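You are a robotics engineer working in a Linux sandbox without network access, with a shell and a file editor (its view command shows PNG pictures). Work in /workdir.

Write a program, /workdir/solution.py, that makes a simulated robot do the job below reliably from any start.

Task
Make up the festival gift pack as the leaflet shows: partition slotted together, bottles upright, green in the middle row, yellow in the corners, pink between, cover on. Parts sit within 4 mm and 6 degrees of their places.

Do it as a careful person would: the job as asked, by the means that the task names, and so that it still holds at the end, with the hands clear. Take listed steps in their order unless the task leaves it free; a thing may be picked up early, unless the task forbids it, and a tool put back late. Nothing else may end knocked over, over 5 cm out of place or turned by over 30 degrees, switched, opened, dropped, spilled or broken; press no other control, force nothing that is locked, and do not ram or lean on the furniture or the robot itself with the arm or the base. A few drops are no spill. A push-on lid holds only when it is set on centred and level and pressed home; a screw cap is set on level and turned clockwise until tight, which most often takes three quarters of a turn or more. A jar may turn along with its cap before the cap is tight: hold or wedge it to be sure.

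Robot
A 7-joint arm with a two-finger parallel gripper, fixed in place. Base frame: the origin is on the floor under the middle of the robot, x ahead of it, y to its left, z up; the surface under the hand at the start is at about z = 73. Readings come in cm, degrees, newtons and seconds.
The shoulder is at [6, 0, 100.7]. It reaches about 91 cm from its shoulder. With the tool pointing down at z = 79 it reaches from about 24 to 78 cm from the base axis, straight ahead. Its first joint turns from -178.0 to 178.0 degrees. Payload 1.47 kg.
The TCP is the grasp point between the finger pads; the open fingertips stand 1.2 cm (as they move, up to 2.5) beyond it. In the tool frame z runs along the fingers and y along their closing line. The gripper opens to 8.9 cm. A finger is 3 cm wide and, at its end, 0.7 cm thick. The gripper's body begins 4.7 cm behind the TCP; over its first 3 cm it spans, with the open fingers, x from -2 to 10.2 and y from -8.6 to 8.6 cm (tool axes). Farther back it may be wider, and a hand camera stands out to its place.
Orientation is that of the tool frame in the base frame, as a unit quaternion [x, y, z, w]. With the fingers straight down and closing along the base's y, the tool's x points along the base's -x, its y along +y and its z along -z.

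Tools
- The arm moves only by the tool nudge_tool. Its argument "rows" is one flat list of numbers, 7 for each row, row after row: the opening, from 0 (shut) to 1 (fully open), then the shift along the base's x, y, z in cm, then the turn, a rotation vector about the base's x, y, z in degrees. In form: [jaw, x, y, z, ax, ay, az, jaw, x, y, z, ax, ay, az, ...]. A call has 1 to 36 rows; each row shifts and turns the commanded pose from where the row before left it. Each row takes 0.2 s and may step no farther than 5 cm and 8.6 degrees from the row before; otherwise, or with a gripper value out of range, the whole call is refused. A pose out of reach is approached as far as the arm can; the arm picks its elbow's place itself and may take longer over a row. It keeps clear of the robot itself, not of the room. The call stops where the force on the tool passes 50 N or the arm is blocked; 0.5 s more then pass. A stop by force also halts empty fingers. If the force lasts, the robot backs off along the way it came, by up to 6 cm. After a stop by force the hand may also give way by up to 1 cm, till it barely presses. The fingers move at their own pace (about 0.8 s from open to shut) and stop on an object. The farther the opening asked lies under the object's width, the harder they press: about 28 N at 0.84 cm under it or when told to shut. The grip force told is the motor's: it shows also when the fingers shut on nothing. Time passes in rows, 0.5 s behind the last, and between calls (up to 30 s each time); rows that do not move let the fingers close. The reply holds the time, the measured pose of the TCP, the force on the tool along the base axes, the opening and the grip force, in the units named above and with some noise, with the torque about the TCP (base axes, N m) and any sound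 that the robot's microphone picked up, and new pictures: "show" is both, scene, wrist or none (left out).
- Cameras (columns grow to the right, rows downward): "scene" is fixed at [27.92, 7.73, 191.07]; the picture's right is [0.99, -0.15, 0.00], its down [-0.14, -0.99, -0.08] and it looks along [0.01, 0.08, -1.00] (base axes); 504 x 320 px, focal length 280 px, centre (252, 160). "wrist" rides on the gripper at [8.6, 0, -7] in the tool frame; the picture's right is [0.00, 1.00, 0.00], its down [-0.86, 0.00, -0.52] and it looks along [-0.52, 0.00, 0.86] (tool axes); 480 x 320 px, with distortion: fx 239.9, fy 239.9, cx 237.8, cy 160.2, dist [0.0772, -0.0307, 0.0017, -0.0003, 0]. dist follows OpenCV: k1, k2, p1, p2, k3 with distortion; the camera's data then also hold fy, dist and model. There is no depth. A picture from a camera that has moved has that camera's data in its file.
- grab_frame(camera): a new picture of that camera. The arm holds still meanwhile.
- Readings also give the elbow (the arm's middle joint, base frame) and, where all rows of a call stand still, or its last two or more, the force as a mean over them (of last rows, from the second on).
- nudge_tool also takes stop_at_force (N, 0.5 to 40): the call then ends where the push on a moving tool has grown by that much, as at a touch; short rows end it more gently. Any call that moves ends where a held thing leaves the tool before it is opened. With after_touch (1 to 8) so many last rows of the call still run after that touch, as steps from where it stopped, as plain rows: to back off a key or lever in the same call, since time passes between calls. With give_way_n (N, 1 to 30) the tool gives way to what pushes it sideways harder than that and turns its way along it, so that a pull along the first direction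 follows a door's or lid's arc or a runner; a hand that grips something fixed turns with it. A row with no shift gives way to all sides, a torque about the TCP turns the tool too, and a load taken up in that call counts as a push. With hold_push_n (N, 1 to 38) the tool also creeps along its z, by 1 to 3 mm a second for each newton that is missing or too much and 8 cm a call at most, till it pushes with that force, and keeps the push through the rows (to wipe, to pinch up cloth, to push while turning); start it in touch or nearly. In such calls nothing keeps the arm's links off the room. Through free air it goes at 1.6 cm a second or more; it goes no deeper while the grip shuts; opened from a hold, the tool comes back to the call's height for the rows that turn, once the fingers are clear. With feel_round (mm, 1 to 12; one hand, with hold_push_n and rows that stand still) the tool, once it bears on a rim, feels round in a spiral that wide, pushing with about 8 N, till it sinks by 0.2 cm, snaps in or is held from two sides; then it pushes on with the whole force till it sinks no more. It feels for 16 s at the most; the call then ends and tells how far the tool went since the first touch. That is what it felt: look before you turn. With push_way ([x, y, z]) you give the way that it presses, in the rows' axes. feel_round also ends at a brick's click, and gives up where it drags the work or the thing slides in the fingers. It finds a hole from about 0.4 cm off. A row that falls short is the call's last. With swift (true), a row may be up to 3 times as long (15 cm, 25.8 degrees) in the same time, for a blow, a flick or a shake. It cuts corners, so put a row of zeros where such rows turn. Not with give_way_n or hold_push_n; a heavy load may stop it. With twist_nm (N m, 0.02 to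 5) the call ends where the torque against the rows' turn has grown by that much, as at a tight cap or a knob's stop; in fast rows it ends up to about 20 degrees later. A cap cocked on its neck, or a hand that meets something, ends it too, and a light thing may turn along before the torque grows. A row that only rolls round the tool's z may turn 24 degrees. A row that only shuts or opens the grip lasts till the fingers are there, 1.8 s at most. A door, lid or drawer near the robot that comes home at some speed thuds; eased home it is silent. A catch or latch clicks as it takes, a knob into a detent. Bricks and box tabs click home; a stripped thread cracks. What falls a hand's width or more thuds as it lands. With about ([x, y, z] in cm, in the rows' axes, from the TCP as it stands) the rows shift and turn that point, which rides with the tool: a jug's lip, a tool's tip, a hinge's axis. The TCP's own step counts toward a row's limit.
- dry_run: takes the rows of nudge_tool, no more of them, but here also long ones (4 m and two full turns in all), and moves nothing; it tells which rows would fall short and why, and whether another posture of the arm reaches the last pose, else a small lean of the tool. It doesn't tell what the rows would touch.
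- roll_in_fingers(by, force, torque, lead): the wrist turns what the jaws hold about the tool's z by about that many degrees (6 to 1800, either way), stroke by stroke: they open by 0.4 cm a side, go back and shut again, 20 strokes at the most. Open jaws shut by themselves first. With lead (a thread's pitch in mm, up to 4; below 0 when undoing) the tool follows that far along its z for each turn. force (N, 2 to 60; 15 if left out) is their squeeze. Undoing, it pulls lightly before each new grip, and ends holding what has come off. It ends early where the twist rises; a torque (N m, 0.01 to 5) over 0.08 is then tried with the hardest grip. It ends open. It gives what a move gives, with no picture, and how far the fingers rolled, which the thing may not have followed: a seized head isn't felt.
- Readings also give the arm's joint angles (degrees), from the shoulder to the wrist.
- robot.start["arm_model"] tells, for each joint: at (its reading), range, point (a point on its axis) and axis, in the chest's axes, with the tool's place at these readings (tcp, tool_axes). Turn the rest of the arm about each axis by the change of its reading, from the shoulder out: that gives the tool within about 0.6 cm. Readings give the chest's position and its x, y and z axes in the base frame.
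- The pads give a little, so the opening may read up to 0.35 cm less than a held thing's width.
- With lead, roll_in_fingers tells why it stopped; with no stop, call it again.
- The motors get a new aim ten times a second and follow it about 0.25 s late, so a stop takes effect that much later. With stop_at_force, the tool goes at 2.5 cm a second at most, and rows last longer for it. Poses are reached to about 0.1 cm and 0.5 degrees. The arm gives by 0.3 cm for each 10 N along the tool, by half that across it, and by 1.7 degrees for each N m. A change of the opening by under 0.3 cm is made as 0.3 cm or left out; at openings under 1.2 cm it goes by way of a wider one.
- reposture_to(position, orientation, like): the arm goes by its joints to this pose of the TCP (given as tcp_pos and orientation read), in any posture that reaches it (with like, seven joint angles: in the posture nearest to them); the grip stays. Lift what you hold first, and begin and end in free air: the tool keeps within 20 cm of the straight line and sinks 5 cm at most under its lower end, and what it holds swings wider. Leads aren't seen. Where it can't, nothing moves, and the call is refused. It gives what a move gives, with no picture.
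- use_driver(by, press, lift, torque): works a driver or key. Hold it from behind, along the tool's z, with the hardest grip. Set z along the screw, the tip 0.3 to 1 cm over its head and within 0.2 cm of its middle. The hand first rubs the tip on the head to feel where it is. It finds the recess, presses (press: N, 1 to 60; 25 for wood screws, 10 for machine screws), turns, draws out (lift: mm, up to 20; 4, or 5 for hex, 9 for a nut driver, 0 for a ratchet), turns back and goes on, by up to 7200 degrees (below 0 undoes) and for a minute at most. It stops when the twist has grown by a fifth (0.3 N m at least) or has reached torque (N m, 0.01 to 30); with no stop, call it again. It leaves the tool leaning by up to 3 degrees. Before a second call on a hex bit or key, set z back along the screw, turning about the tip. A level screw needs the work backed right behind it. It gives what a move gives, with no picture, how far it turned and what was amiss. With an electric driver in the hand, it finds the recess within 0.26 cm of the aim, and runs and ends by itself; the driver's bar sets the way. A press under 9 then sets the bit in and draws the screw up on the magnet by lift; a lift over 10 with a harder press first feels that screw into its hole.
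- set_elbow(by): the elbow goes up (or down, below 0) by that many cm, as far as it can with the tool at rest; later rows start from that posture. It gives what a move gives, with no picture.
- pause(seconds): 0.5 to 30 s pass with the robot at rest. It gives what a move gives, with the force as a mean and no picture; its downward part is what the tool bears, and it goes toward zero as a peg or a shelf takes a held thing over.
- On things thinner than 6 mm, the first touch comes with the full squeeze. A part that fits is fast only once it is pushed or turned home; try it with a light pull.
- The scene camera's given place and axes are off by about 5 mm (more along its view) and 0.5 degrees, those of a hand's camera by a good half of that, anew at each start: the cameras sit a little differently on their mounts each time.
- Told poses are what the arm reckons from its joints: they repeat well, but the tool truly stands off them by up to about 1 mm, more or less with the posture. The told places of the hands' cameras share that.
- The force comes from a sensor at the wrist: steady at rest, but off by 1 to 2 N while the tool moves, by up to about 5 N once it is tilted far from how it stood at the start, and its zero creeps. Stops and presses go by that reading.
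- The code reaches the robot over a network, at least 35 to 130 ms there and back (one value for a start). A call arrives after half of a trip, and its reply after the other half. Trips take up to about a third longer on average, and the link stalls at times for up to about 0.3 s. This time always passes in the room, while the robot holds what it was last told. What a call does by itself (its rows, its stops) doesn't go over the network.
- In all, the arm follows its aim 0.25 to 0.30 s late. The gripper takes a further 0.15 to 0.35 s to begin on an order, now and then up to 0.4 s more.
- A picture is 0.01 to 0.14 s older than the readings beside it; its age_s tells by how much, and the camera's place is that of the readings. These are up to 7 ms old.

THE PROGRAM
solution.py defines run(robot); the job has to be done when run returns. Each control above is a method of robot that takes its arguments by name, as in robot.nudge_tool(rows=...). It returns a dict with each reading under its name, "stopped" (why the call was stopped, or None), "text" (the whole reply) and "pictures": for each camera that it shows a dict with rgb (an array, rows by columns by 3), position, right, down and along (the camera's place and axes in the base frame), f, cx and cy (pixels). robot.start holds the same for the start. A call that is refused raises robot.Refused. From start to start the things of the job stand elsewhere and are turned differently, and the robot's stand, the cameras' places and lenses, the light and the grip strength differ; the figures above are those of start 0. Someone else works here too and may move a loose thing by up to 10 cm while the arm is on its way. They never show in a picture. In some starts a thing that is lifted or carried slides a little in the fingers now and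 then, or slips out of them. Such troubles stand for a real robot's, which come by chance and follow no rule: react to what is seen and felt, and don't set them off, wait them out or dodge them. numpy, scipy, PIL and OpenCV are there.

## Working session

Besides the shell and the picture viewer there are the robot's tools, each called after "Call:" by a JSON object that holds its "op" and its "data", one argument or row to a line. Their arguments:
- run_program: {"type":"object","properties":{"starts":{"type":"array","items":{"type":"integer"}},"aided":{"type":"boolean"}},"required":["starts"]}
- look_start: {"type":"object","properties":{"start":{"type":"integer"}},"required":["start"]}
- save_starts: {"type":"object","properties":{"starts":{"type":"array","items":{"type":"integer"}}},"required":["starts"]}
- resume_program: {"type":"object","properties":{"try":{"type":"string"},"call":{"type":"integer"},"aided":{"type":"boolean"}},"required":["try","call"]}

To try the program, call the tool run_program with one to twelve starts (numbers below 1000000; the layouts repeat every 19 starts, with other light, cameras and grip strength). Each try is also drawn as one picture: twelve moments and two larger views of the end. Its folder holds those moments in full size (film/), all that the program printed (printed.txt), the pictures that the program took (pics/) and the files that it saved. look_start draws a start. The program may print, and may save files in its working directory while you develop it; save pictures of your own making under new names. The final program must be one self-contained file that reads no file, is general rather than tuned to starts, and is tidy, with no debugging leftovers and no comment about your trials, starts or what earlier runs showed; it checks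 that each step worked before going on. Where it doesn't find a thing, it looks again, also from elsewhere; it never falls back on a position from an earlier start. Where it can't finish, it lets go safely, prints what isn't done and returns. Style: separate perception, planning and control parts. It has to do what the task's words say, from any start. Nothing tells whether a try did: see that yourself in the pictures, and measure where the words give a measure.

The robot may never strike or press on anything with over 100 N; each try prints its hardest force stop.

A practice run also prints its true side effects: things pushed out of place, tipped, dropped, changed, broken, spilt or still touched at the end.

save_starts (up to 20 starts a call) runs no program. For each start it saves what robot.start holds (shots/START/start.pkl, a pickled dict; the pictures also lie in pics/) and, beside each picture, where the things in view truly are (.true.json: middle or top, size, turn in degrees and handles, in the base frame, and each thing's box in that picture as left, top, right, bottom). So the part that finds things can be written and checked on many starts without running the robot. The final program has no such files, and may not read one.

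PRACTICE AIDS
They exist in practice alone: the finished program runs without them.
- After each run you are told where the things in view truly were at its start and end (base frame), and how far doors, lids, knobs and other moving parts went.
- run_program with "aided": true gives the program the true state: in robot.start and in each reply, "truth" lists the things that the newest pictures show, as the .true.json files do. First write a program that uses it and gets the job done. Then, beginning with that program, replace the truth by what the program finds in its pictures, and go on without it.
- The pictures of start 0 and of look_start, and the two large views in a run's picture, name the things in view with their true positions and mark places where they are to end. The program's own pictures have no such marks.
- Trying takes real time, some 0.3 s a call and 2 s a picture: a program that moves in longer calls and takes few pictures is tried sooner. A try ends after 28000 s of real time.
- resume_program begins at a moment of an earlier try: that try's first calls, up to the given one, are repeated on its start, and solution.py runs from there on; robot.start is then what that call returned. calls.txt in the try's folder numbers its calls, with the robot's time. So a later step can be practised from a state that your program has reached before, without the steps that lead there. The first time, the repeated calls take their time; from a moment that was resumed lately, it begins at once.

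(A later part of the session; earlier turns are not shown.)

Call:
{"op": "run_program", "data": {
  "starts": [53,7,0,1,5,9,10,14],
  "aided": true
}}

```text
start 53: the program ran to its end; ended at 1269 s after 487 calls; force stops 0; side effects: none; picture: runs/042_start53/film.png
truly, at the start (base frame, cm): gift pack base middle [52.4, 14.2, 76.0], turned -25.0 degrees; gift pack cover middle [58.7, 45.8, 79.5], turned -93.0 degrees; long partition strip middle [45.7, 46.5, 76.8], turned -93.0 degrees; long partition strip middle [48.0, 46.4, 76.8], turned -93.0 degrees; short partition strip middle [38.8, 46.8, 76.8], turned -93.0 degrees; short partition strip middle [41.1, 46.7, 76.8], turned -93.0 degrees; short partition strip middle [43.4, 46.6, 76.8], turned -93.0 degrees; mango sherbet bottle middle [36.1, -20.7, 80.0], turned 24.0 degrees; rose sherbet bottle middle [35.7, -28.7, 80.0], turned 15.0 degrees; rose sherbet bottle middle [43.3, -29.0, 80.0], turned -3.0 degrees; mango sherbet bottle middle [43.7, -21.0, 80.0], turned 6.0 degrees; khus sherbet bottle middle [36.4, -12.7, 80.0], turned -30.0 degrees; khus sherbet bottle middle [44.0, -13.0, 80.0], turned 15.0 degrees; khus sherbet bottle middle [51.6, -13.4, 80.0], turned -3.0 degrees; khus sherbet bottle middle [59.2, -13.7, 80.0], turned -21.0 degrees; mango sherbet bottle middle [51.2, -21.3, 80.0], turned -12.0 degrees
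truly, at the end (base frame, cm): gift pack base middle [52.4, 14.2, 76.0], turned -25.0 degrees; gift pack cover middle [52.3, 14.3, 83.7], turned 155.0 degrees; long partition strip middle [51.2, 11.8, 76.8], turned 155.0 degrees; short partition strip middle [52.3, 14.2, 76.8], turned -115.0 degrees; short partition strip middle [57.2, 12.0, 76.8], turned -115.0 degrees; short partition strip middle [47.5, 16.4, 76.8], turned -115.0 degrees; mango sherbet bottle middle [57.4, 6.1, 80.0], turned 66.0 degrees; rose sherbet bottle middle [52.6, 8.4, 80.0], turned 69.0 degrees; rose sherbet bottle middle [57.0, 18.0, 80.0], turned 55.0 degrees; mango sherbet bottle middle [61.6, 15.6, 80.0], turned 136.0 degrees; khus sherbet bottle middle [59.5, 10.9, 80.0], turned 4.0 degrees; khus sherbet bottle middle [54.8, 13.2, 80.0], turned 49.0 degrees; khus sherbet bottle middle [49.8, 15.3, 80.0], turned 33.0 degrees; khus sherbet bottle middle [45.0, 17.6, 80.0], turned 18.0 degrees; mango sherbet bottle middle [47.2, 22.3, 80.0], turned 142.0 degrees; rose sherbet bottle middle [52.1, 20.2, 80.0], turned 35.0 degrees
yellow bottle: the part slipped out of the fingers
yellow bottle: the part slipped out of the fingers
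yellow bottle: the part slipped out of the fingers
The gift pack is made up.

start 7: the program ran to its end; ended at 1552 s after 592 calls; force stops 0; side effects: none; picture: runs/042_start7/film.png
truly, at the start (base frame, cm): gift pack base middle [40.9, 34.5, 76.0], turned -134.0 degrees; gift pack cover middle [28.0, 64.9, 79.5], turned -63.0 degrees; long partition strip middle [16.3, 58.9, 76.8], turned -63.0 degrees; long partition strip middle [18.4, 60.0, 76.8], turned -63.0 degrees; short partition strip middle [10.2, 55.8, 76.8], turned -63.0 degrees; short partition strip middle [12.3, 56.8, 76.8], turned -63.0 degrees; short partition strip middle [14.3, 57.9, 76.8], turned -63.0 degrees; mango sherbet bottle middle [57.6, 4.7, 80.0], turned -44.0 degrees; rose sherbet bottle middle [63.5, 0.8, 80.0], turned 59.0 degrees; rose sherbet bottle middle [69.3, 5.8, 80.0], turned 41.0 degrees; mango sherbet bottle middle [64.0, 11.9, 80.0], turned 50.0 degrees; khus sherbet bottle middle [53.0, 12.9, 80.0], turned 14.0 degrees; khus sherbet bottle middle [58.7, 17.9, 80.0], turned 59.0 degrees; khus sherbet bottle middle [64.5, 22.9, 80.0], turned 41.0 degrees; khus sherbet bottle middle [70.2, 27.9, 80.0], turned 23.0 degrees; mango sherbet bottle middle [69.7, 16.9, 80.0], turned 32.0 degrees
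truly, at the end (base frame, cm): gift pack base middle [40.8, 34.7, 76.0], turned -133.0 degrees; gift pack cover middle [40.7, 34.6, 83.7], turned -133.0 degrees; long partition strip middle [38.9, 36.6, 76.8], turned -133.0 degrees; long partition strip middle [42.7, 32.9, 76.8], turned -133.0 degrees; short partition strip middle [40.7, 34.8, 76.8], turned 136.0 degrees; short partition strip middle [44.4, 38.6, 76.8], turned 136.0 degrees; short partition strip middle [37.1, 30.9, 76.8], turned 137.0 degrees; mango sherbet bottle middle [42.3, 44.0, 80.0], turned 2.0 degrees; rose sherbet bottle middle [38.6, 40.2, 80.0], turned -87.0 degrees; rose sherbet bottle middle [35.0, 36.2, 80.0], turned 88.0 degrees; mango sherbet bottle middle [31.5, 32.5, 80.0], turned 91.0 degrees; khus sherbet bottle middle [42.5, 36.6, 80.0], turned 44.0 degrees; khus sherbet bottle middle [38.7, 32.7, 80.0], turned -162.0 degrees; khus sherbet bottle middle [46.2, 40.4, 80.0], turned 83.0 degrees; khus sherbet bottle middle [35.3, 28.9, 80.0], turned 44.0 degrees; mango sherbet bottle middle [39.2, 25.4, 80.0], turned 56.0 degrees
green bottle: the part slipped out of the fingers
green bottle: the arm fell short of its aim
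green bottle: the part slipped out of the fingers
green bottle: the bottle is no longer where it was
pink bottle: the part slipped out of the fingers
The gift pack is made up.

start 0: the program ran to its end; ended at 1164 s after 447 calls; force stops 0; side effects: none; picture: runs/042_start0/film.png
truly, at the start (base frame, cm): gift pack base middle [31.3, 34.1, 76.0], turned 71.0 degrees; gift pack cover middle [16.3, 65.4, 79.5], turned -38.0 degrees; long partition strip middle [8.3, 55.0, 76.8], turned -38.0 degrees; long partition strip middle [9.7, 56.8, 76.8], turned -38.0 degrees; short partition strip middle [4.1, 49.6, 76.8], turned -38.0 degrees; short partition strip middle [5.5, 51.4, 76.8], turned -38.0 degrees; short partition strip middle [6.9, 53.2, 76.8], turned -38.0 degrees; mango sherbet bottle middle [49.2, 1.7, 80.0], turned 72.0 degrees; rose sherbet bottle middle [54.8, -4.0, 80.0], turned 63.0 degrees; rose sherbet bottle middle [60.3, 1.3, 80.0], turned 45.0 degrees; mango sherbet bottle middle [54.6, 7.0, 80.0], turned 54.0 degrees; khus sherbet bottle middle [41.6, 7.7, 80.0], turned -62.0 degrees; khus sherbet bottle middle [48.9, 14.6, 80.0], turned 51.0 degrees; khus sherbet bottle middle [54.5, 18.0, 80.0], turned 45.0 degrees; khus sherbet bottle middle [59.9, 23.4, 80.0], turned 27.0 degrees; mango sherbet bottle middle [60.1, 12.3, 80.0], turned 36.0 degrees
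truly, at the end (base frame, cm): gift pack base middle [31.3, 34.2, 76.0], turned 71.0 degrees; gift pack cover middle [31.3, 34.2, 83.7], turned -109.0 degrees; long partition strip middle [28.8, 35.2, 76.8], turned -109.0 degrees; long partition strip middle [33.8, 33.4, 76.8], turned -109.0 degrees; short partition strip middle [33.0, 39.3, 76.8], turned 161.0 degrees; short partition strip middle [29.5, 29.3, 76.8], turned 161.0 degrees; mango sherbet bottle middle [33.6, 24.8, 80.0], turned 166.0 degrees; rose sherbet bottle middle [35.5, 29.9, 80.0], turned 113.0 degrees; rose sherbet bottle middle [27.3, 38.6, 80.0], turned 105.0 degrees; mango sherbet bottle middle [23.6, 28.4, 80.0], turned 103.0 degrees; khus sherbet bottle middle [28.7, 26.7, 80.0], turned -23.0 degrees; khus sherbet bottle middle [30.4, 31.7, 80.0], turned 86.0 degrees; khus sherbet bottle middle [32.2, 36.7, 80.0], turned 79.0 degrees; khus sherbet bottle middle [34.0, 41.8, 80.0], turned 60.0 degrees; mango sherbet bottle middle [29.0, 43.4, 80.0], turned 86.0 degrees; rose sherbet bottle middle [25.3, 33.3, 80.0], turned -139.0 degrees
pink bottle: the part slipped out of the fingers
yellow bottle: the part slipped out of the fingers
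yellow bottle: the part slipped out of the fingers
The gift pack is made up.

start 1: the program ran to its end; ended at 1544 s after 591 calls; force stops 0; side effects: none; picture: runs/042_start1/film.png
truly, at the start (base frame, cm): gift pack base middle [30.6, 48.5, 76.0], turned -130.0 degrees; gift pack cover middle [13.9, 79.0, 79.5], turned -44.0 degrees; long partition strip middle [4.9, 69.5, 76.8], turned -44.0 degrees; long partition strip middle [6.5, 71.2, 76.8], turned -44.0 degrees; short partition strip middle [0.1, 64.5, 76.8], turned -44.0 degrees; short partition strip middle [1.7, 66.2, 76.8], turned -44.0 degrees; short partition strip middle [3.3, 67.9, 76.8], turned -44.0 degrees; mango sherbet bottle middle [45.9, 14.9, 80.0], turned 66.0 degrees; rose sherbet bottle middle [52.5, 8.5, 80.0], turned -124.0 degrees; rose sherbet bottle middle [56.8, 13.4, 80.0], turned 39.0 degrees; mango sherbet bottle middle [51.8, 19.7, 80.0], turned 48.0 degrees; khus sherbet bottle middle [40.9, 21.2, 80.0], turned 12.0 degrees; khus sherbet bottle middle [46.8, 25.9, 80.0], turned 57.0 degrees; khus sherbet bottle middle [52.8, 30.6, 80.0], turned 39.0 degrees; khus sherbet bottle middle [58.7, 35.4, 80.0], turned 21.0 degrees; mango sherbet bottle middle [57.8, 24.4, 80.0], turned 30.0 degrees
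truly, at the end (base frame, cm): gift pack base middle [30.6, 48.5, 76.0], turned -130.0 degrees; gift pack cover middle [13.9, 79.0, 79.5], turned -44.0 degrees; long partition strip middle [28.5, 50.1, 76.8], turned -130.0 degrees; long partition strip middle [32.6, 46.7, 76.8], turned -130.0 degrees; short partition strip middle [30.6, 48.4, 76.8], turned -40.0 degrees; short partition strip middle [34.0, 52.5, 76.8], turned -40.0 degrees; short partition strip middle [27.1, 44.3, 76.8], turned -40.0 degrees; mango sherbet bottle middle [29.4, 38.8, 80.0], turned -130.0 degrees; rose sherbet bottle middle [28.3, 53.8, 80.0], turned -67.0 degrees; rose sherbet bottle middle [40.1, 42.5, 75.2], turned -38.0 degrees; mango sherbet bottle middle [21.4, 45.6, 80.0], turned 96.0 degrees; khus sherbet bottle middle [25.5, 42.2, 80.0], turned 47.0 degrees; khus sherbet bottle middle [28.9, 46.5, 80.0], turned 89.0 degrees; khus sherbet bottle middle [32.2, 50.4, 80.0], turned 68.0 degrees; khus sherbet bottle middle [35.7, 54.6, 80.0], turned 48.0 degrees; mango sherbet bottle middle [31.7, 57.9, 80.0], turned -15.0 degrees
pink bottle: the part slipped out of the fingers
yellow bottle: the part slipped out of the fingers
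yellow bottle: the part slipped out of the fingers
pink bottle: the bottle is no longer where it was
Stopped: not all of the bottles could be packed.
Not put in place: pink bottle, cover

start 5: the program ran to its end; ended at 1424 s after 559 calls; force stops 0; side effects: none; picture: runs/042_start5/film.png
truly, at the start (base frame, cm): gift pack base middle [43.1, 45.7, 76.0], turned -143.0 degrees; gift pack cover middle [23.2, 69.7, 79.5], turned -44.0 degrees; long partition strip middle [14.1, 60.4, 76.8], turned -44.0 degrees; long partition strip middle [15.7, 62.0, 76.8], turned -44.0 degrees; short partition strip middle [9.2, 55.5, 76.8], turned -44.0 degrees; short partition strip middle [10.9, 57.1, 76.8], turned -44.0 degrees; short partition strip middle [12.5, 58.7, 76.8], turned -44.0 degrees; mango sherbet bottle middle [53.0, 16.7, 80.0], turned 76.0 degrees; rose sherbet bottle middle [58.4, 9.9, 80.0], turned 126.0 degrees; rose sherbet bottle middle [64.0, 17.1, 80.0], turned 49.0 degrees; mango sherbet bottle middle [58.0, 22.4, 80.0], turned 58.0 degrees; khus sherbet bottle middle [47.0, 22.0, 80.0], turned 22.0 degrees; khus sherbet bottle middle [52.0, 27.7, 80.0], turned 67.0 degrees; khus sherbet bottle middle [57.0, 33.4, 80.0], turned 49.0 degrees; khus sherbet bottle middle [62.0, 39.1, 80.0], turned 31.0 degrees; mango sherbet bottle middle [63.0, 28.1, 80.0], turned 40.0 degrees
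truly, at the end (base frame, cm): gift pack base middle [43.1, 45.6, 76.0], turned -144.0 degrees; gift pack cover middle [23.3, 69.8, 79.5], turned -45.0 degrees; long partition strip middle [41.5, 47.8, 76.8], turned -144.0 degrees; long partition strip middle [44.6, 43.5, 76.8], turned -144.0 degrees; short partition strip middle [43.0, 45.6, 76.8], turned -55.0 degrees; short partition strip middle [47.3, 48.8, 76.8], turned -55.0 degrees; short partition strip middle [38.8, 42.5, 76.8], turned -55.0 degrees; mango sherbet bottle middle [52.5, 46.1, 80.0], turned 15.0 degrees; rose sherbet bottle middle [44.1, 39.8, 80.0], turned 166.0 degrees; rose sherbet bottle middle [37.9, 48.4, 80.0], turned 89.0 degrees; mango sherbet bottle middle [46.3, 54.6, 80.0], turned 87.0 degrees; khus sherbet bottle middle [49.5, 50.3, 80.0], turned 43.0 degrees; khus sherbet bottle middle [45.3, 47.2, 80.0], turned 87.0 degrees; khus sherbet bottle middle [40.9, 44.1, 80.0], turned 67.0 degrees; khus sherbet bottle middle [36.6, 40.9, 80.0], turned 49.0 degrees; mango sherbet bottle middle [33.5, 45.1, 80.0], turned 72.0 degrees
pink bottle: the part slipped out of the fingers
pink bottle: the part slipped out of the fingers
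yellow bottle: the part slipped out of the fingers
Stopped: not all of the bottles could be packed.
Not put in place: pink bottle, cover

start 9: the program ran to its end; ended at 1282 s after 512 calls; force stops 0; side effects: none; picture: runs/042_start9/film.png
truly, at the start (base frame, cm): gift pack base middle [28.6, 41.9, 76.0], turned -51.0 degrees; gift pack cover middle [16.9, 72.5, 79.5], turned -42.0 degrees; long partition strip middle [8.1, 62.8, 76.8], turned -42.0 degrees; long partition strip middle [9.7, 64.5, 76.8], turned -42.0 degrees; short partition strip middle [3.5, 57.7, 76.8], turned -42.0 degrees; short partition strip middle [5.0, 59.4, 76.8], turned -42.0 degrees; short partition strip middle [6.6, 61.1, 76.8], turned -42.0 degrees; mango sherbet bottle middle [44.5, 17.3, 80.0], turned 74.0 degrees; rose sherbet bottle middle [49.9, 9.5, 80.0], turned 9.0 degrees; rose sherbet bottle middle [55.5, 17.3, 80.0], turned 47.0 degrees; mango sherbet bottle middle [49.7, 22.8, 80.0], turned 56.0 degrees; khus sherbet bottle middle [38.7, 22.8, 80.0], turned 20.0 degrees; khus sherbet bottle middle [43.9, 28.3, 80.0], turned 65.0 degrees; khus sherbet bottle middle [49.1, 33.8, 80.0], turned 47.0 degrees; khus sherbet bottle middle [54.3, 39.4, 80.0], turned 29.0 degrees; mango sherbet bottle middle [54.9, 28.3, 80.0], turned 38.0 degrees
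truly, at the end (base frame, cm): gift pack base middle [28.5, 42.0, 76.0], turned -51.0 degrees; gift pack cover middle [28.6, 42.0, 83.7], turned -51.0 degrees; long partition strip middle [26.5, 40.2, 76.8], turned -51.0 degrees; short partition strip middle [31.9, 37.8, 76.8], turned -140.0 degrees; short partition strip middle [25.2, 46.1, 76.8], turned -140.0 degrees; mango sherbet bottle middle [37.6, 39.0, 80.0], turned 98.0 degrees; rose sherbet bottle middle [22.8, 40.7, 80.0], turned 67.0 degrees; rose sherbet bottle middle [31.0, 47.4, 80.0], turned 89.0 degrees; mango sherbet bottle middle [27.8, 51.4, 80.0], turned 95.0 degrees; khus sherbet bottle middle [30.3, 39.7, 80.0], turned 44.0 degrees; khus sherbet bottle middle [26.9, 44.0, 80.0], turned 92.0 degrees; khus sherbet bottle middle [23.7, 48.1, 80.0], turned 79.0 degrees; khus sherbet bottle middle [33.5, 35.6, 80.0], turned 42.0 degrees; mango sherbet bottle middle [19.5, 44.7, 80.0], turned 81.0 degrees; rose sherbet bottle middle [34.5, 43.2, 80.0], turned 63.0 degrees; rose sherbet bottle middle [26.0, 36.5, 80.0], turned 125.0 degrees
pink bottle: the part slipped out of the fingers
pink bottle: the bottle is no longer where it was
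yellow bottle: the part slipped out of the fingers
The gift pack is made up.

start 10: the program ran to its end; ended at 1194 s after 481 calls; force stops 0; side effects: none; picture: runs/042_start10/film.png
truly, at the start (base frame, cm): gift pack base middle [32.2, 34.4, 76.0], turned -51.0 degrees; gift pack cover middle [15.1, 64.0, 79.5], turned -42.0 degrees; long partition strip middle [6.4, 54.2, 76.8], turned -42.0 degrees; long partition strip middle [7.9, 55.9, 76.8], turned -42.0 degrees; short partition strip middle [1.8, 49.1, 76.8], turned -42.0 degrees; short partition strip middle [3.3, 50.8, 76.8], turned -42.0 degrees; short partition strip middle [4.8, 52.5, 76.8], turned -42.0 degrees; mango sherbet bottle middle [44.7, 3.4, 80.0], turned 157.0 degrees; rose sherbet bottle middle [51.3, -0.2, 80.0], turned 65.0 degrees; rose sherbet bottle middle [56.5, 5.3, 80.0], turned 47.0 degrees; mango sherbet bottle middle [50.6, 10.8, 80.0], turned 56.0 degrees; khus sherbet bottle middle [38.3, 10.7, 80.0], turned 43.0 degrees; khus sherbet bottle middle [44.8, 16.3, 80.0], turned 65.0 degrees; khus sherbet bottle middle [50.0, 21.8, 80.0], turned 47.0 degrees; khus sherbet bottle middle [55.2, 27.3, 80.0], turned 29.0 degrees; mango sherbet bottle middle [55.8, 16.3, 80.0], turned 38.0 degrees
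truly, at the end (base frame, cm): gift pack base middle [32.2, 34.4, 76.0], turned -51.0 degrees; gift pack cover middle [15.1, 64.0, 79.5], turned -42.0 degrees; long partition strip middle [34.3, 36.0, 76.8], turned -51.0 degrees; long partition strip middle [30.2, 32.7, 76.8], turned -51.0 degrees; short partition strip middle [32.2, 34.3, 76.8], turned -141.0 degrees; short partition strip middle [35.5, 30.2, 76.8], turned -141.0 degrees; short partition strip middle [28.9, 38.5, 76.8], turned -141.0 degrees; mango sherbet bottle middle [23.1, 37.2, 80.0], turned -143.0 degrees; rose sherbet bottle middle [29.7, 29.0, 80.0], turned 115.0 degrees; rose sherbet bottle middle [37.9, 35.6, 80.0], turned 91.0 degrees; mango sherbet bottle middle [41.3, 31.5, 80.0], turned 84.0 degrees; khus sherbet bottle middle [37.1, 28.1, 80.0], turned 69.0 degrees; khus sherbet bottle middle [33.9, 32.2, 80.0], turned 92.0 degrees; khus sherbet bottle middle [30.5, 36.4, 80.0], turned 76.0 degrees; khus sherbet bottle middle [27.4, 40.5, 80.0], turned 62.0 degrees; mango sherbet bottle middle [31.3, 43.9, 80.0], turned 79.0 degrees
long strip: the part slipped out of the fingers
green bottle: the part slipped out of the fingers
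yellow bottle: the part slipped out of the fingers
Stopped: not all of the bottles could be packed.
Not put in place: yellow bottle, cover

start 14: the program ran to its end; ended at 1264 s after 494 calls; force stops 0; side effects: none; picture: runs/042_start14/film.png
truly, at the start (base frame, cm): gift pack base middle [39.4, 47.6, 76.0], turned 153.0 degrees; gift pack cover middle [16.1, 77.6, 79.5], turned -48.0 degrees; long partition strip middle [6.4, 68.8, 76.8], turned -48.0 degrees; long partition strip middle [8.1, 70.3, 76.8], turned -48.0 degrees; short partition strip middle [1.3, 64.1, 76.8], turned -48.0 degrees; short partition strip middle [3.0, 65.7, 76.8], turned -48.0 degrees; short partition strip middle [4.7, 67.2, 76.8], turned -48.0 degrees; mango sherbet bottle middle [49.8, 14.3, 80.0], turned 70.0 degrees; rose sherbet bottle middle [56.0, 9.8, 80.0], turned -131.0 degrees; rose sherbet bottle middle [60.9, 13.7, 80.0], turned 43.0 degrees; mango sherbet bottle middle [55.4, 19.5, 80.0], turned 52.0 degrees; khus sherbet bottle middle [44.3, 20.1, 80.0], turned 16.0 degrees; khus sherbet bottle middle [49.9, 25.3, 80.0], turned 61.0 degrees; khus sherbet bottle middle [55.4, 30.5, 80.0], turned 43.0 degrees; khus sherbet bottle middle [60.9, 35.8, 80.0], turned 25.0 degrees; mango sherbet bottle middle [60.9, 24.7, 80.0], turned 34.0 degrees
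truly, at the end (base frame, cm): gift pack base middle [39.4, 47.6, 76.0], turned 153.0 degrees; gift pack cover middle [16.1, 77.5, 79.5], turned -48.0 degrees; long partition strip middle [40.6, 50.0, 76.8], turned 153.0 degrees; long partition strip middle [38.2, 45.3, 76.8], turned 153.0 degrees; short partition strip middle [39.4, 47.6, 76.8], turned -117.0 degrees; short partition strip middle [44.1, 45.2, 76.8], turned -117.0 degrees; short partition strip middle [34.7, 50.0, 76.8], turned -117.0 degrees; mango sherbet bottle middle [44.2, 39.2, 80.0], turned 88.0 degrees; rose sherbet bottle middle [51.1, 38.4, 75.2], turned -29.0 degrees; rose sherbet bottle middle [44.2, 51.1, 80.0], turned 83.0 degrees; mango sherbet bottle middle [29.9, 46.5, 80.0], turned 93.0 degrees; khus sherbet bottle middle [46.6, 44.0, 80.0], turned 36.0 degrees; khus sherbet bottle middle [32.3, 51.2, 80.0], turned 94.0 degrees; khus sherbet bottle middle [37.0, 48.7, 80.0], turned 70.0 degrees; khus sherbet bottle middle [41.7, 46.4, 80.0], turned 45.0 degrees; mango sherbet bottle middle [34.7, 56.0, 80.0], turned 73.0 degrees
pink bottle: the part slipped out of the fingers
yellow bottle: the part slipped out of the fingers
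yellow bottle: the part slipped out of the fingers
Stopped: not all of the bottles could be packed.
Not put in place: pink bottle, cover
```

```bash
cd /workdir && cp -r src src_v4a && ls && wc -l src/*.py && cat build.sh && cat lg.py && cat L.py
```

```text
L.py
build.sh
cl.py
crop.py
dbg.py
e1.py
e2.py
e3.py
e4.py
e5.py
e_tmp.py
ed.py
endcheck.py
final.py
g1.py
g2.py
g3.py
lg.py
mont.py
moved.py
moves.py
p1.py
per.py
pics
proto.py
rep.py
replay.py
runs
sheet.py
shots
show.py
solution.py
src
src_v1
src_v2
src_v3a
src_v3b
src_v3c
src_v3pre
src_v4a
start0
states
t0.py
t1.py
t2.py
t20.py
t21.py
t22.py
t23.py
t24.py
t25.py
t26.py
t27.py
t28.py
t29.py
t3.py
t30.py
t31.py
t32.py
t33.py
t34.py
t4.py
t40.py
t41.py
t42.py
t5.py
t50.py
t51.py
t52.py
t53.py
t54.py
t55.py
t56.py
t57.py
t58.py
t6.py
t60.py
t61.py
t62.py
t63.py
t64.py
t65.py
t66.py
t67.py
t7.py
t70.py
t71.py
t72.py
t73.py
t8.py
t9.py
v
x0.npy
x1.npy
xlib.py
   170 src/a_head.py
    65 src/b_bottle.py
   545 src/b_see.py
   185 src/b_stray.py
   483 src/c_plan.py
   846 src/d_ctl.py
     8 src/x_bot.py
     9 src/x_exp.py
    34 src/y_drop.py
    38 src/z_dev.py
  2383 total
#!/bin/bash
# dev build: solution.py with logging.  "./build.sh final": the clean program.  "./build.sh drop SEED [extra.py]": drops parts on purpose
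cd /workdir; cat src/a_head.py src/b_see.py src/b_stray.py src/b_bottle.py src/c_plan.py src/d_ctl.py > /tmp/all.py
grep -v '^ *note(' /tmp/all.py > final.py
(cat /tmp/all.py; printf '\n\ndef note(*words):\n    pass\n') > per.py
if [ "$1" = final ]; then cp final.py solution.py
elif [ "$1" = drop ]; then (cat /tmp/all.py src/y_drop.py $3; echo "SEED = $2"; cat src/z_dev.py) > solution.py
else cat /tmp/all.py src/z_dev.py > solution.py; fi
python -c "import solution, final, per"
import sys,re,glob
pat=sys.argv[2] if len(sys.argv)>2 else 'TRUTH|measured|top edge|raising|MISHAP|edge|laid|home|AGAIN|standing|^   #|Error|REFUS'
n=int(sys.argv[3]) if len(sys.argv)>3 else 14
for d in sorted(glob.glob(f'runs/{sys.argv[1]}*')):
    L=[l for l in open(d+'/log.txt').read().split('\n') if re.search(pat,l)]
    print('==',d)
    for l in L[:n]: print(re.sub(r' +',' ',re.sub(r'standing (\d) .*',lambda m:'standing %s: %d long %d short'%(m[1],m[0].count('long'),m[0].count('short')),l))[:230])
import pickle,re,numpy as np,cv2
import per as P
from per import *
from dbg import overlay
from sheet import sheet
np.set_printoptions(suppress=True,linewidth=200,precision=2)
import glob
def load(d): return pickle.load(open(d+'/start.pkl','rb')),[c for f in sorted(glob.glob(d+'/calls[0-9]*.pkl')) for c in pickle.load(open(f,'rb'))]
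class Run:
    def __init__(s,name):
        s.d='/workdir/runs/'+name; s.start,s.calls=load(s.d); s.log=open(s.d+'/log.txt').read().split('\n')
        s.cam=Camera(s.start); s.pics=[k+1 for k,c in enumerate(s.calls) if 'wrist' in c[2].get('pictures',{})]
        s.cam.balance([s.view(k).raw for k in s.pics[:3]])
        for l in s.log:
            if 'calibrated' in l: s.cam.correction=np.array(re.search(r'\[(.*?)\]',l).group(1).split(),float)
    def r(s,k): return s.calls[k-1][2]
    def view(s,k): return View(s.cam,s.r(k))
    def at(s,word): return [int(l.split()[0][1:]) for l in s.log if l.startswith('#') and (l.split(' ',1)[1]+' ').startswith(word+' ')]
    def truth(s,k,name=''): return [t for t in s.r(k).get('truth',[]) if name in t['name']]
```

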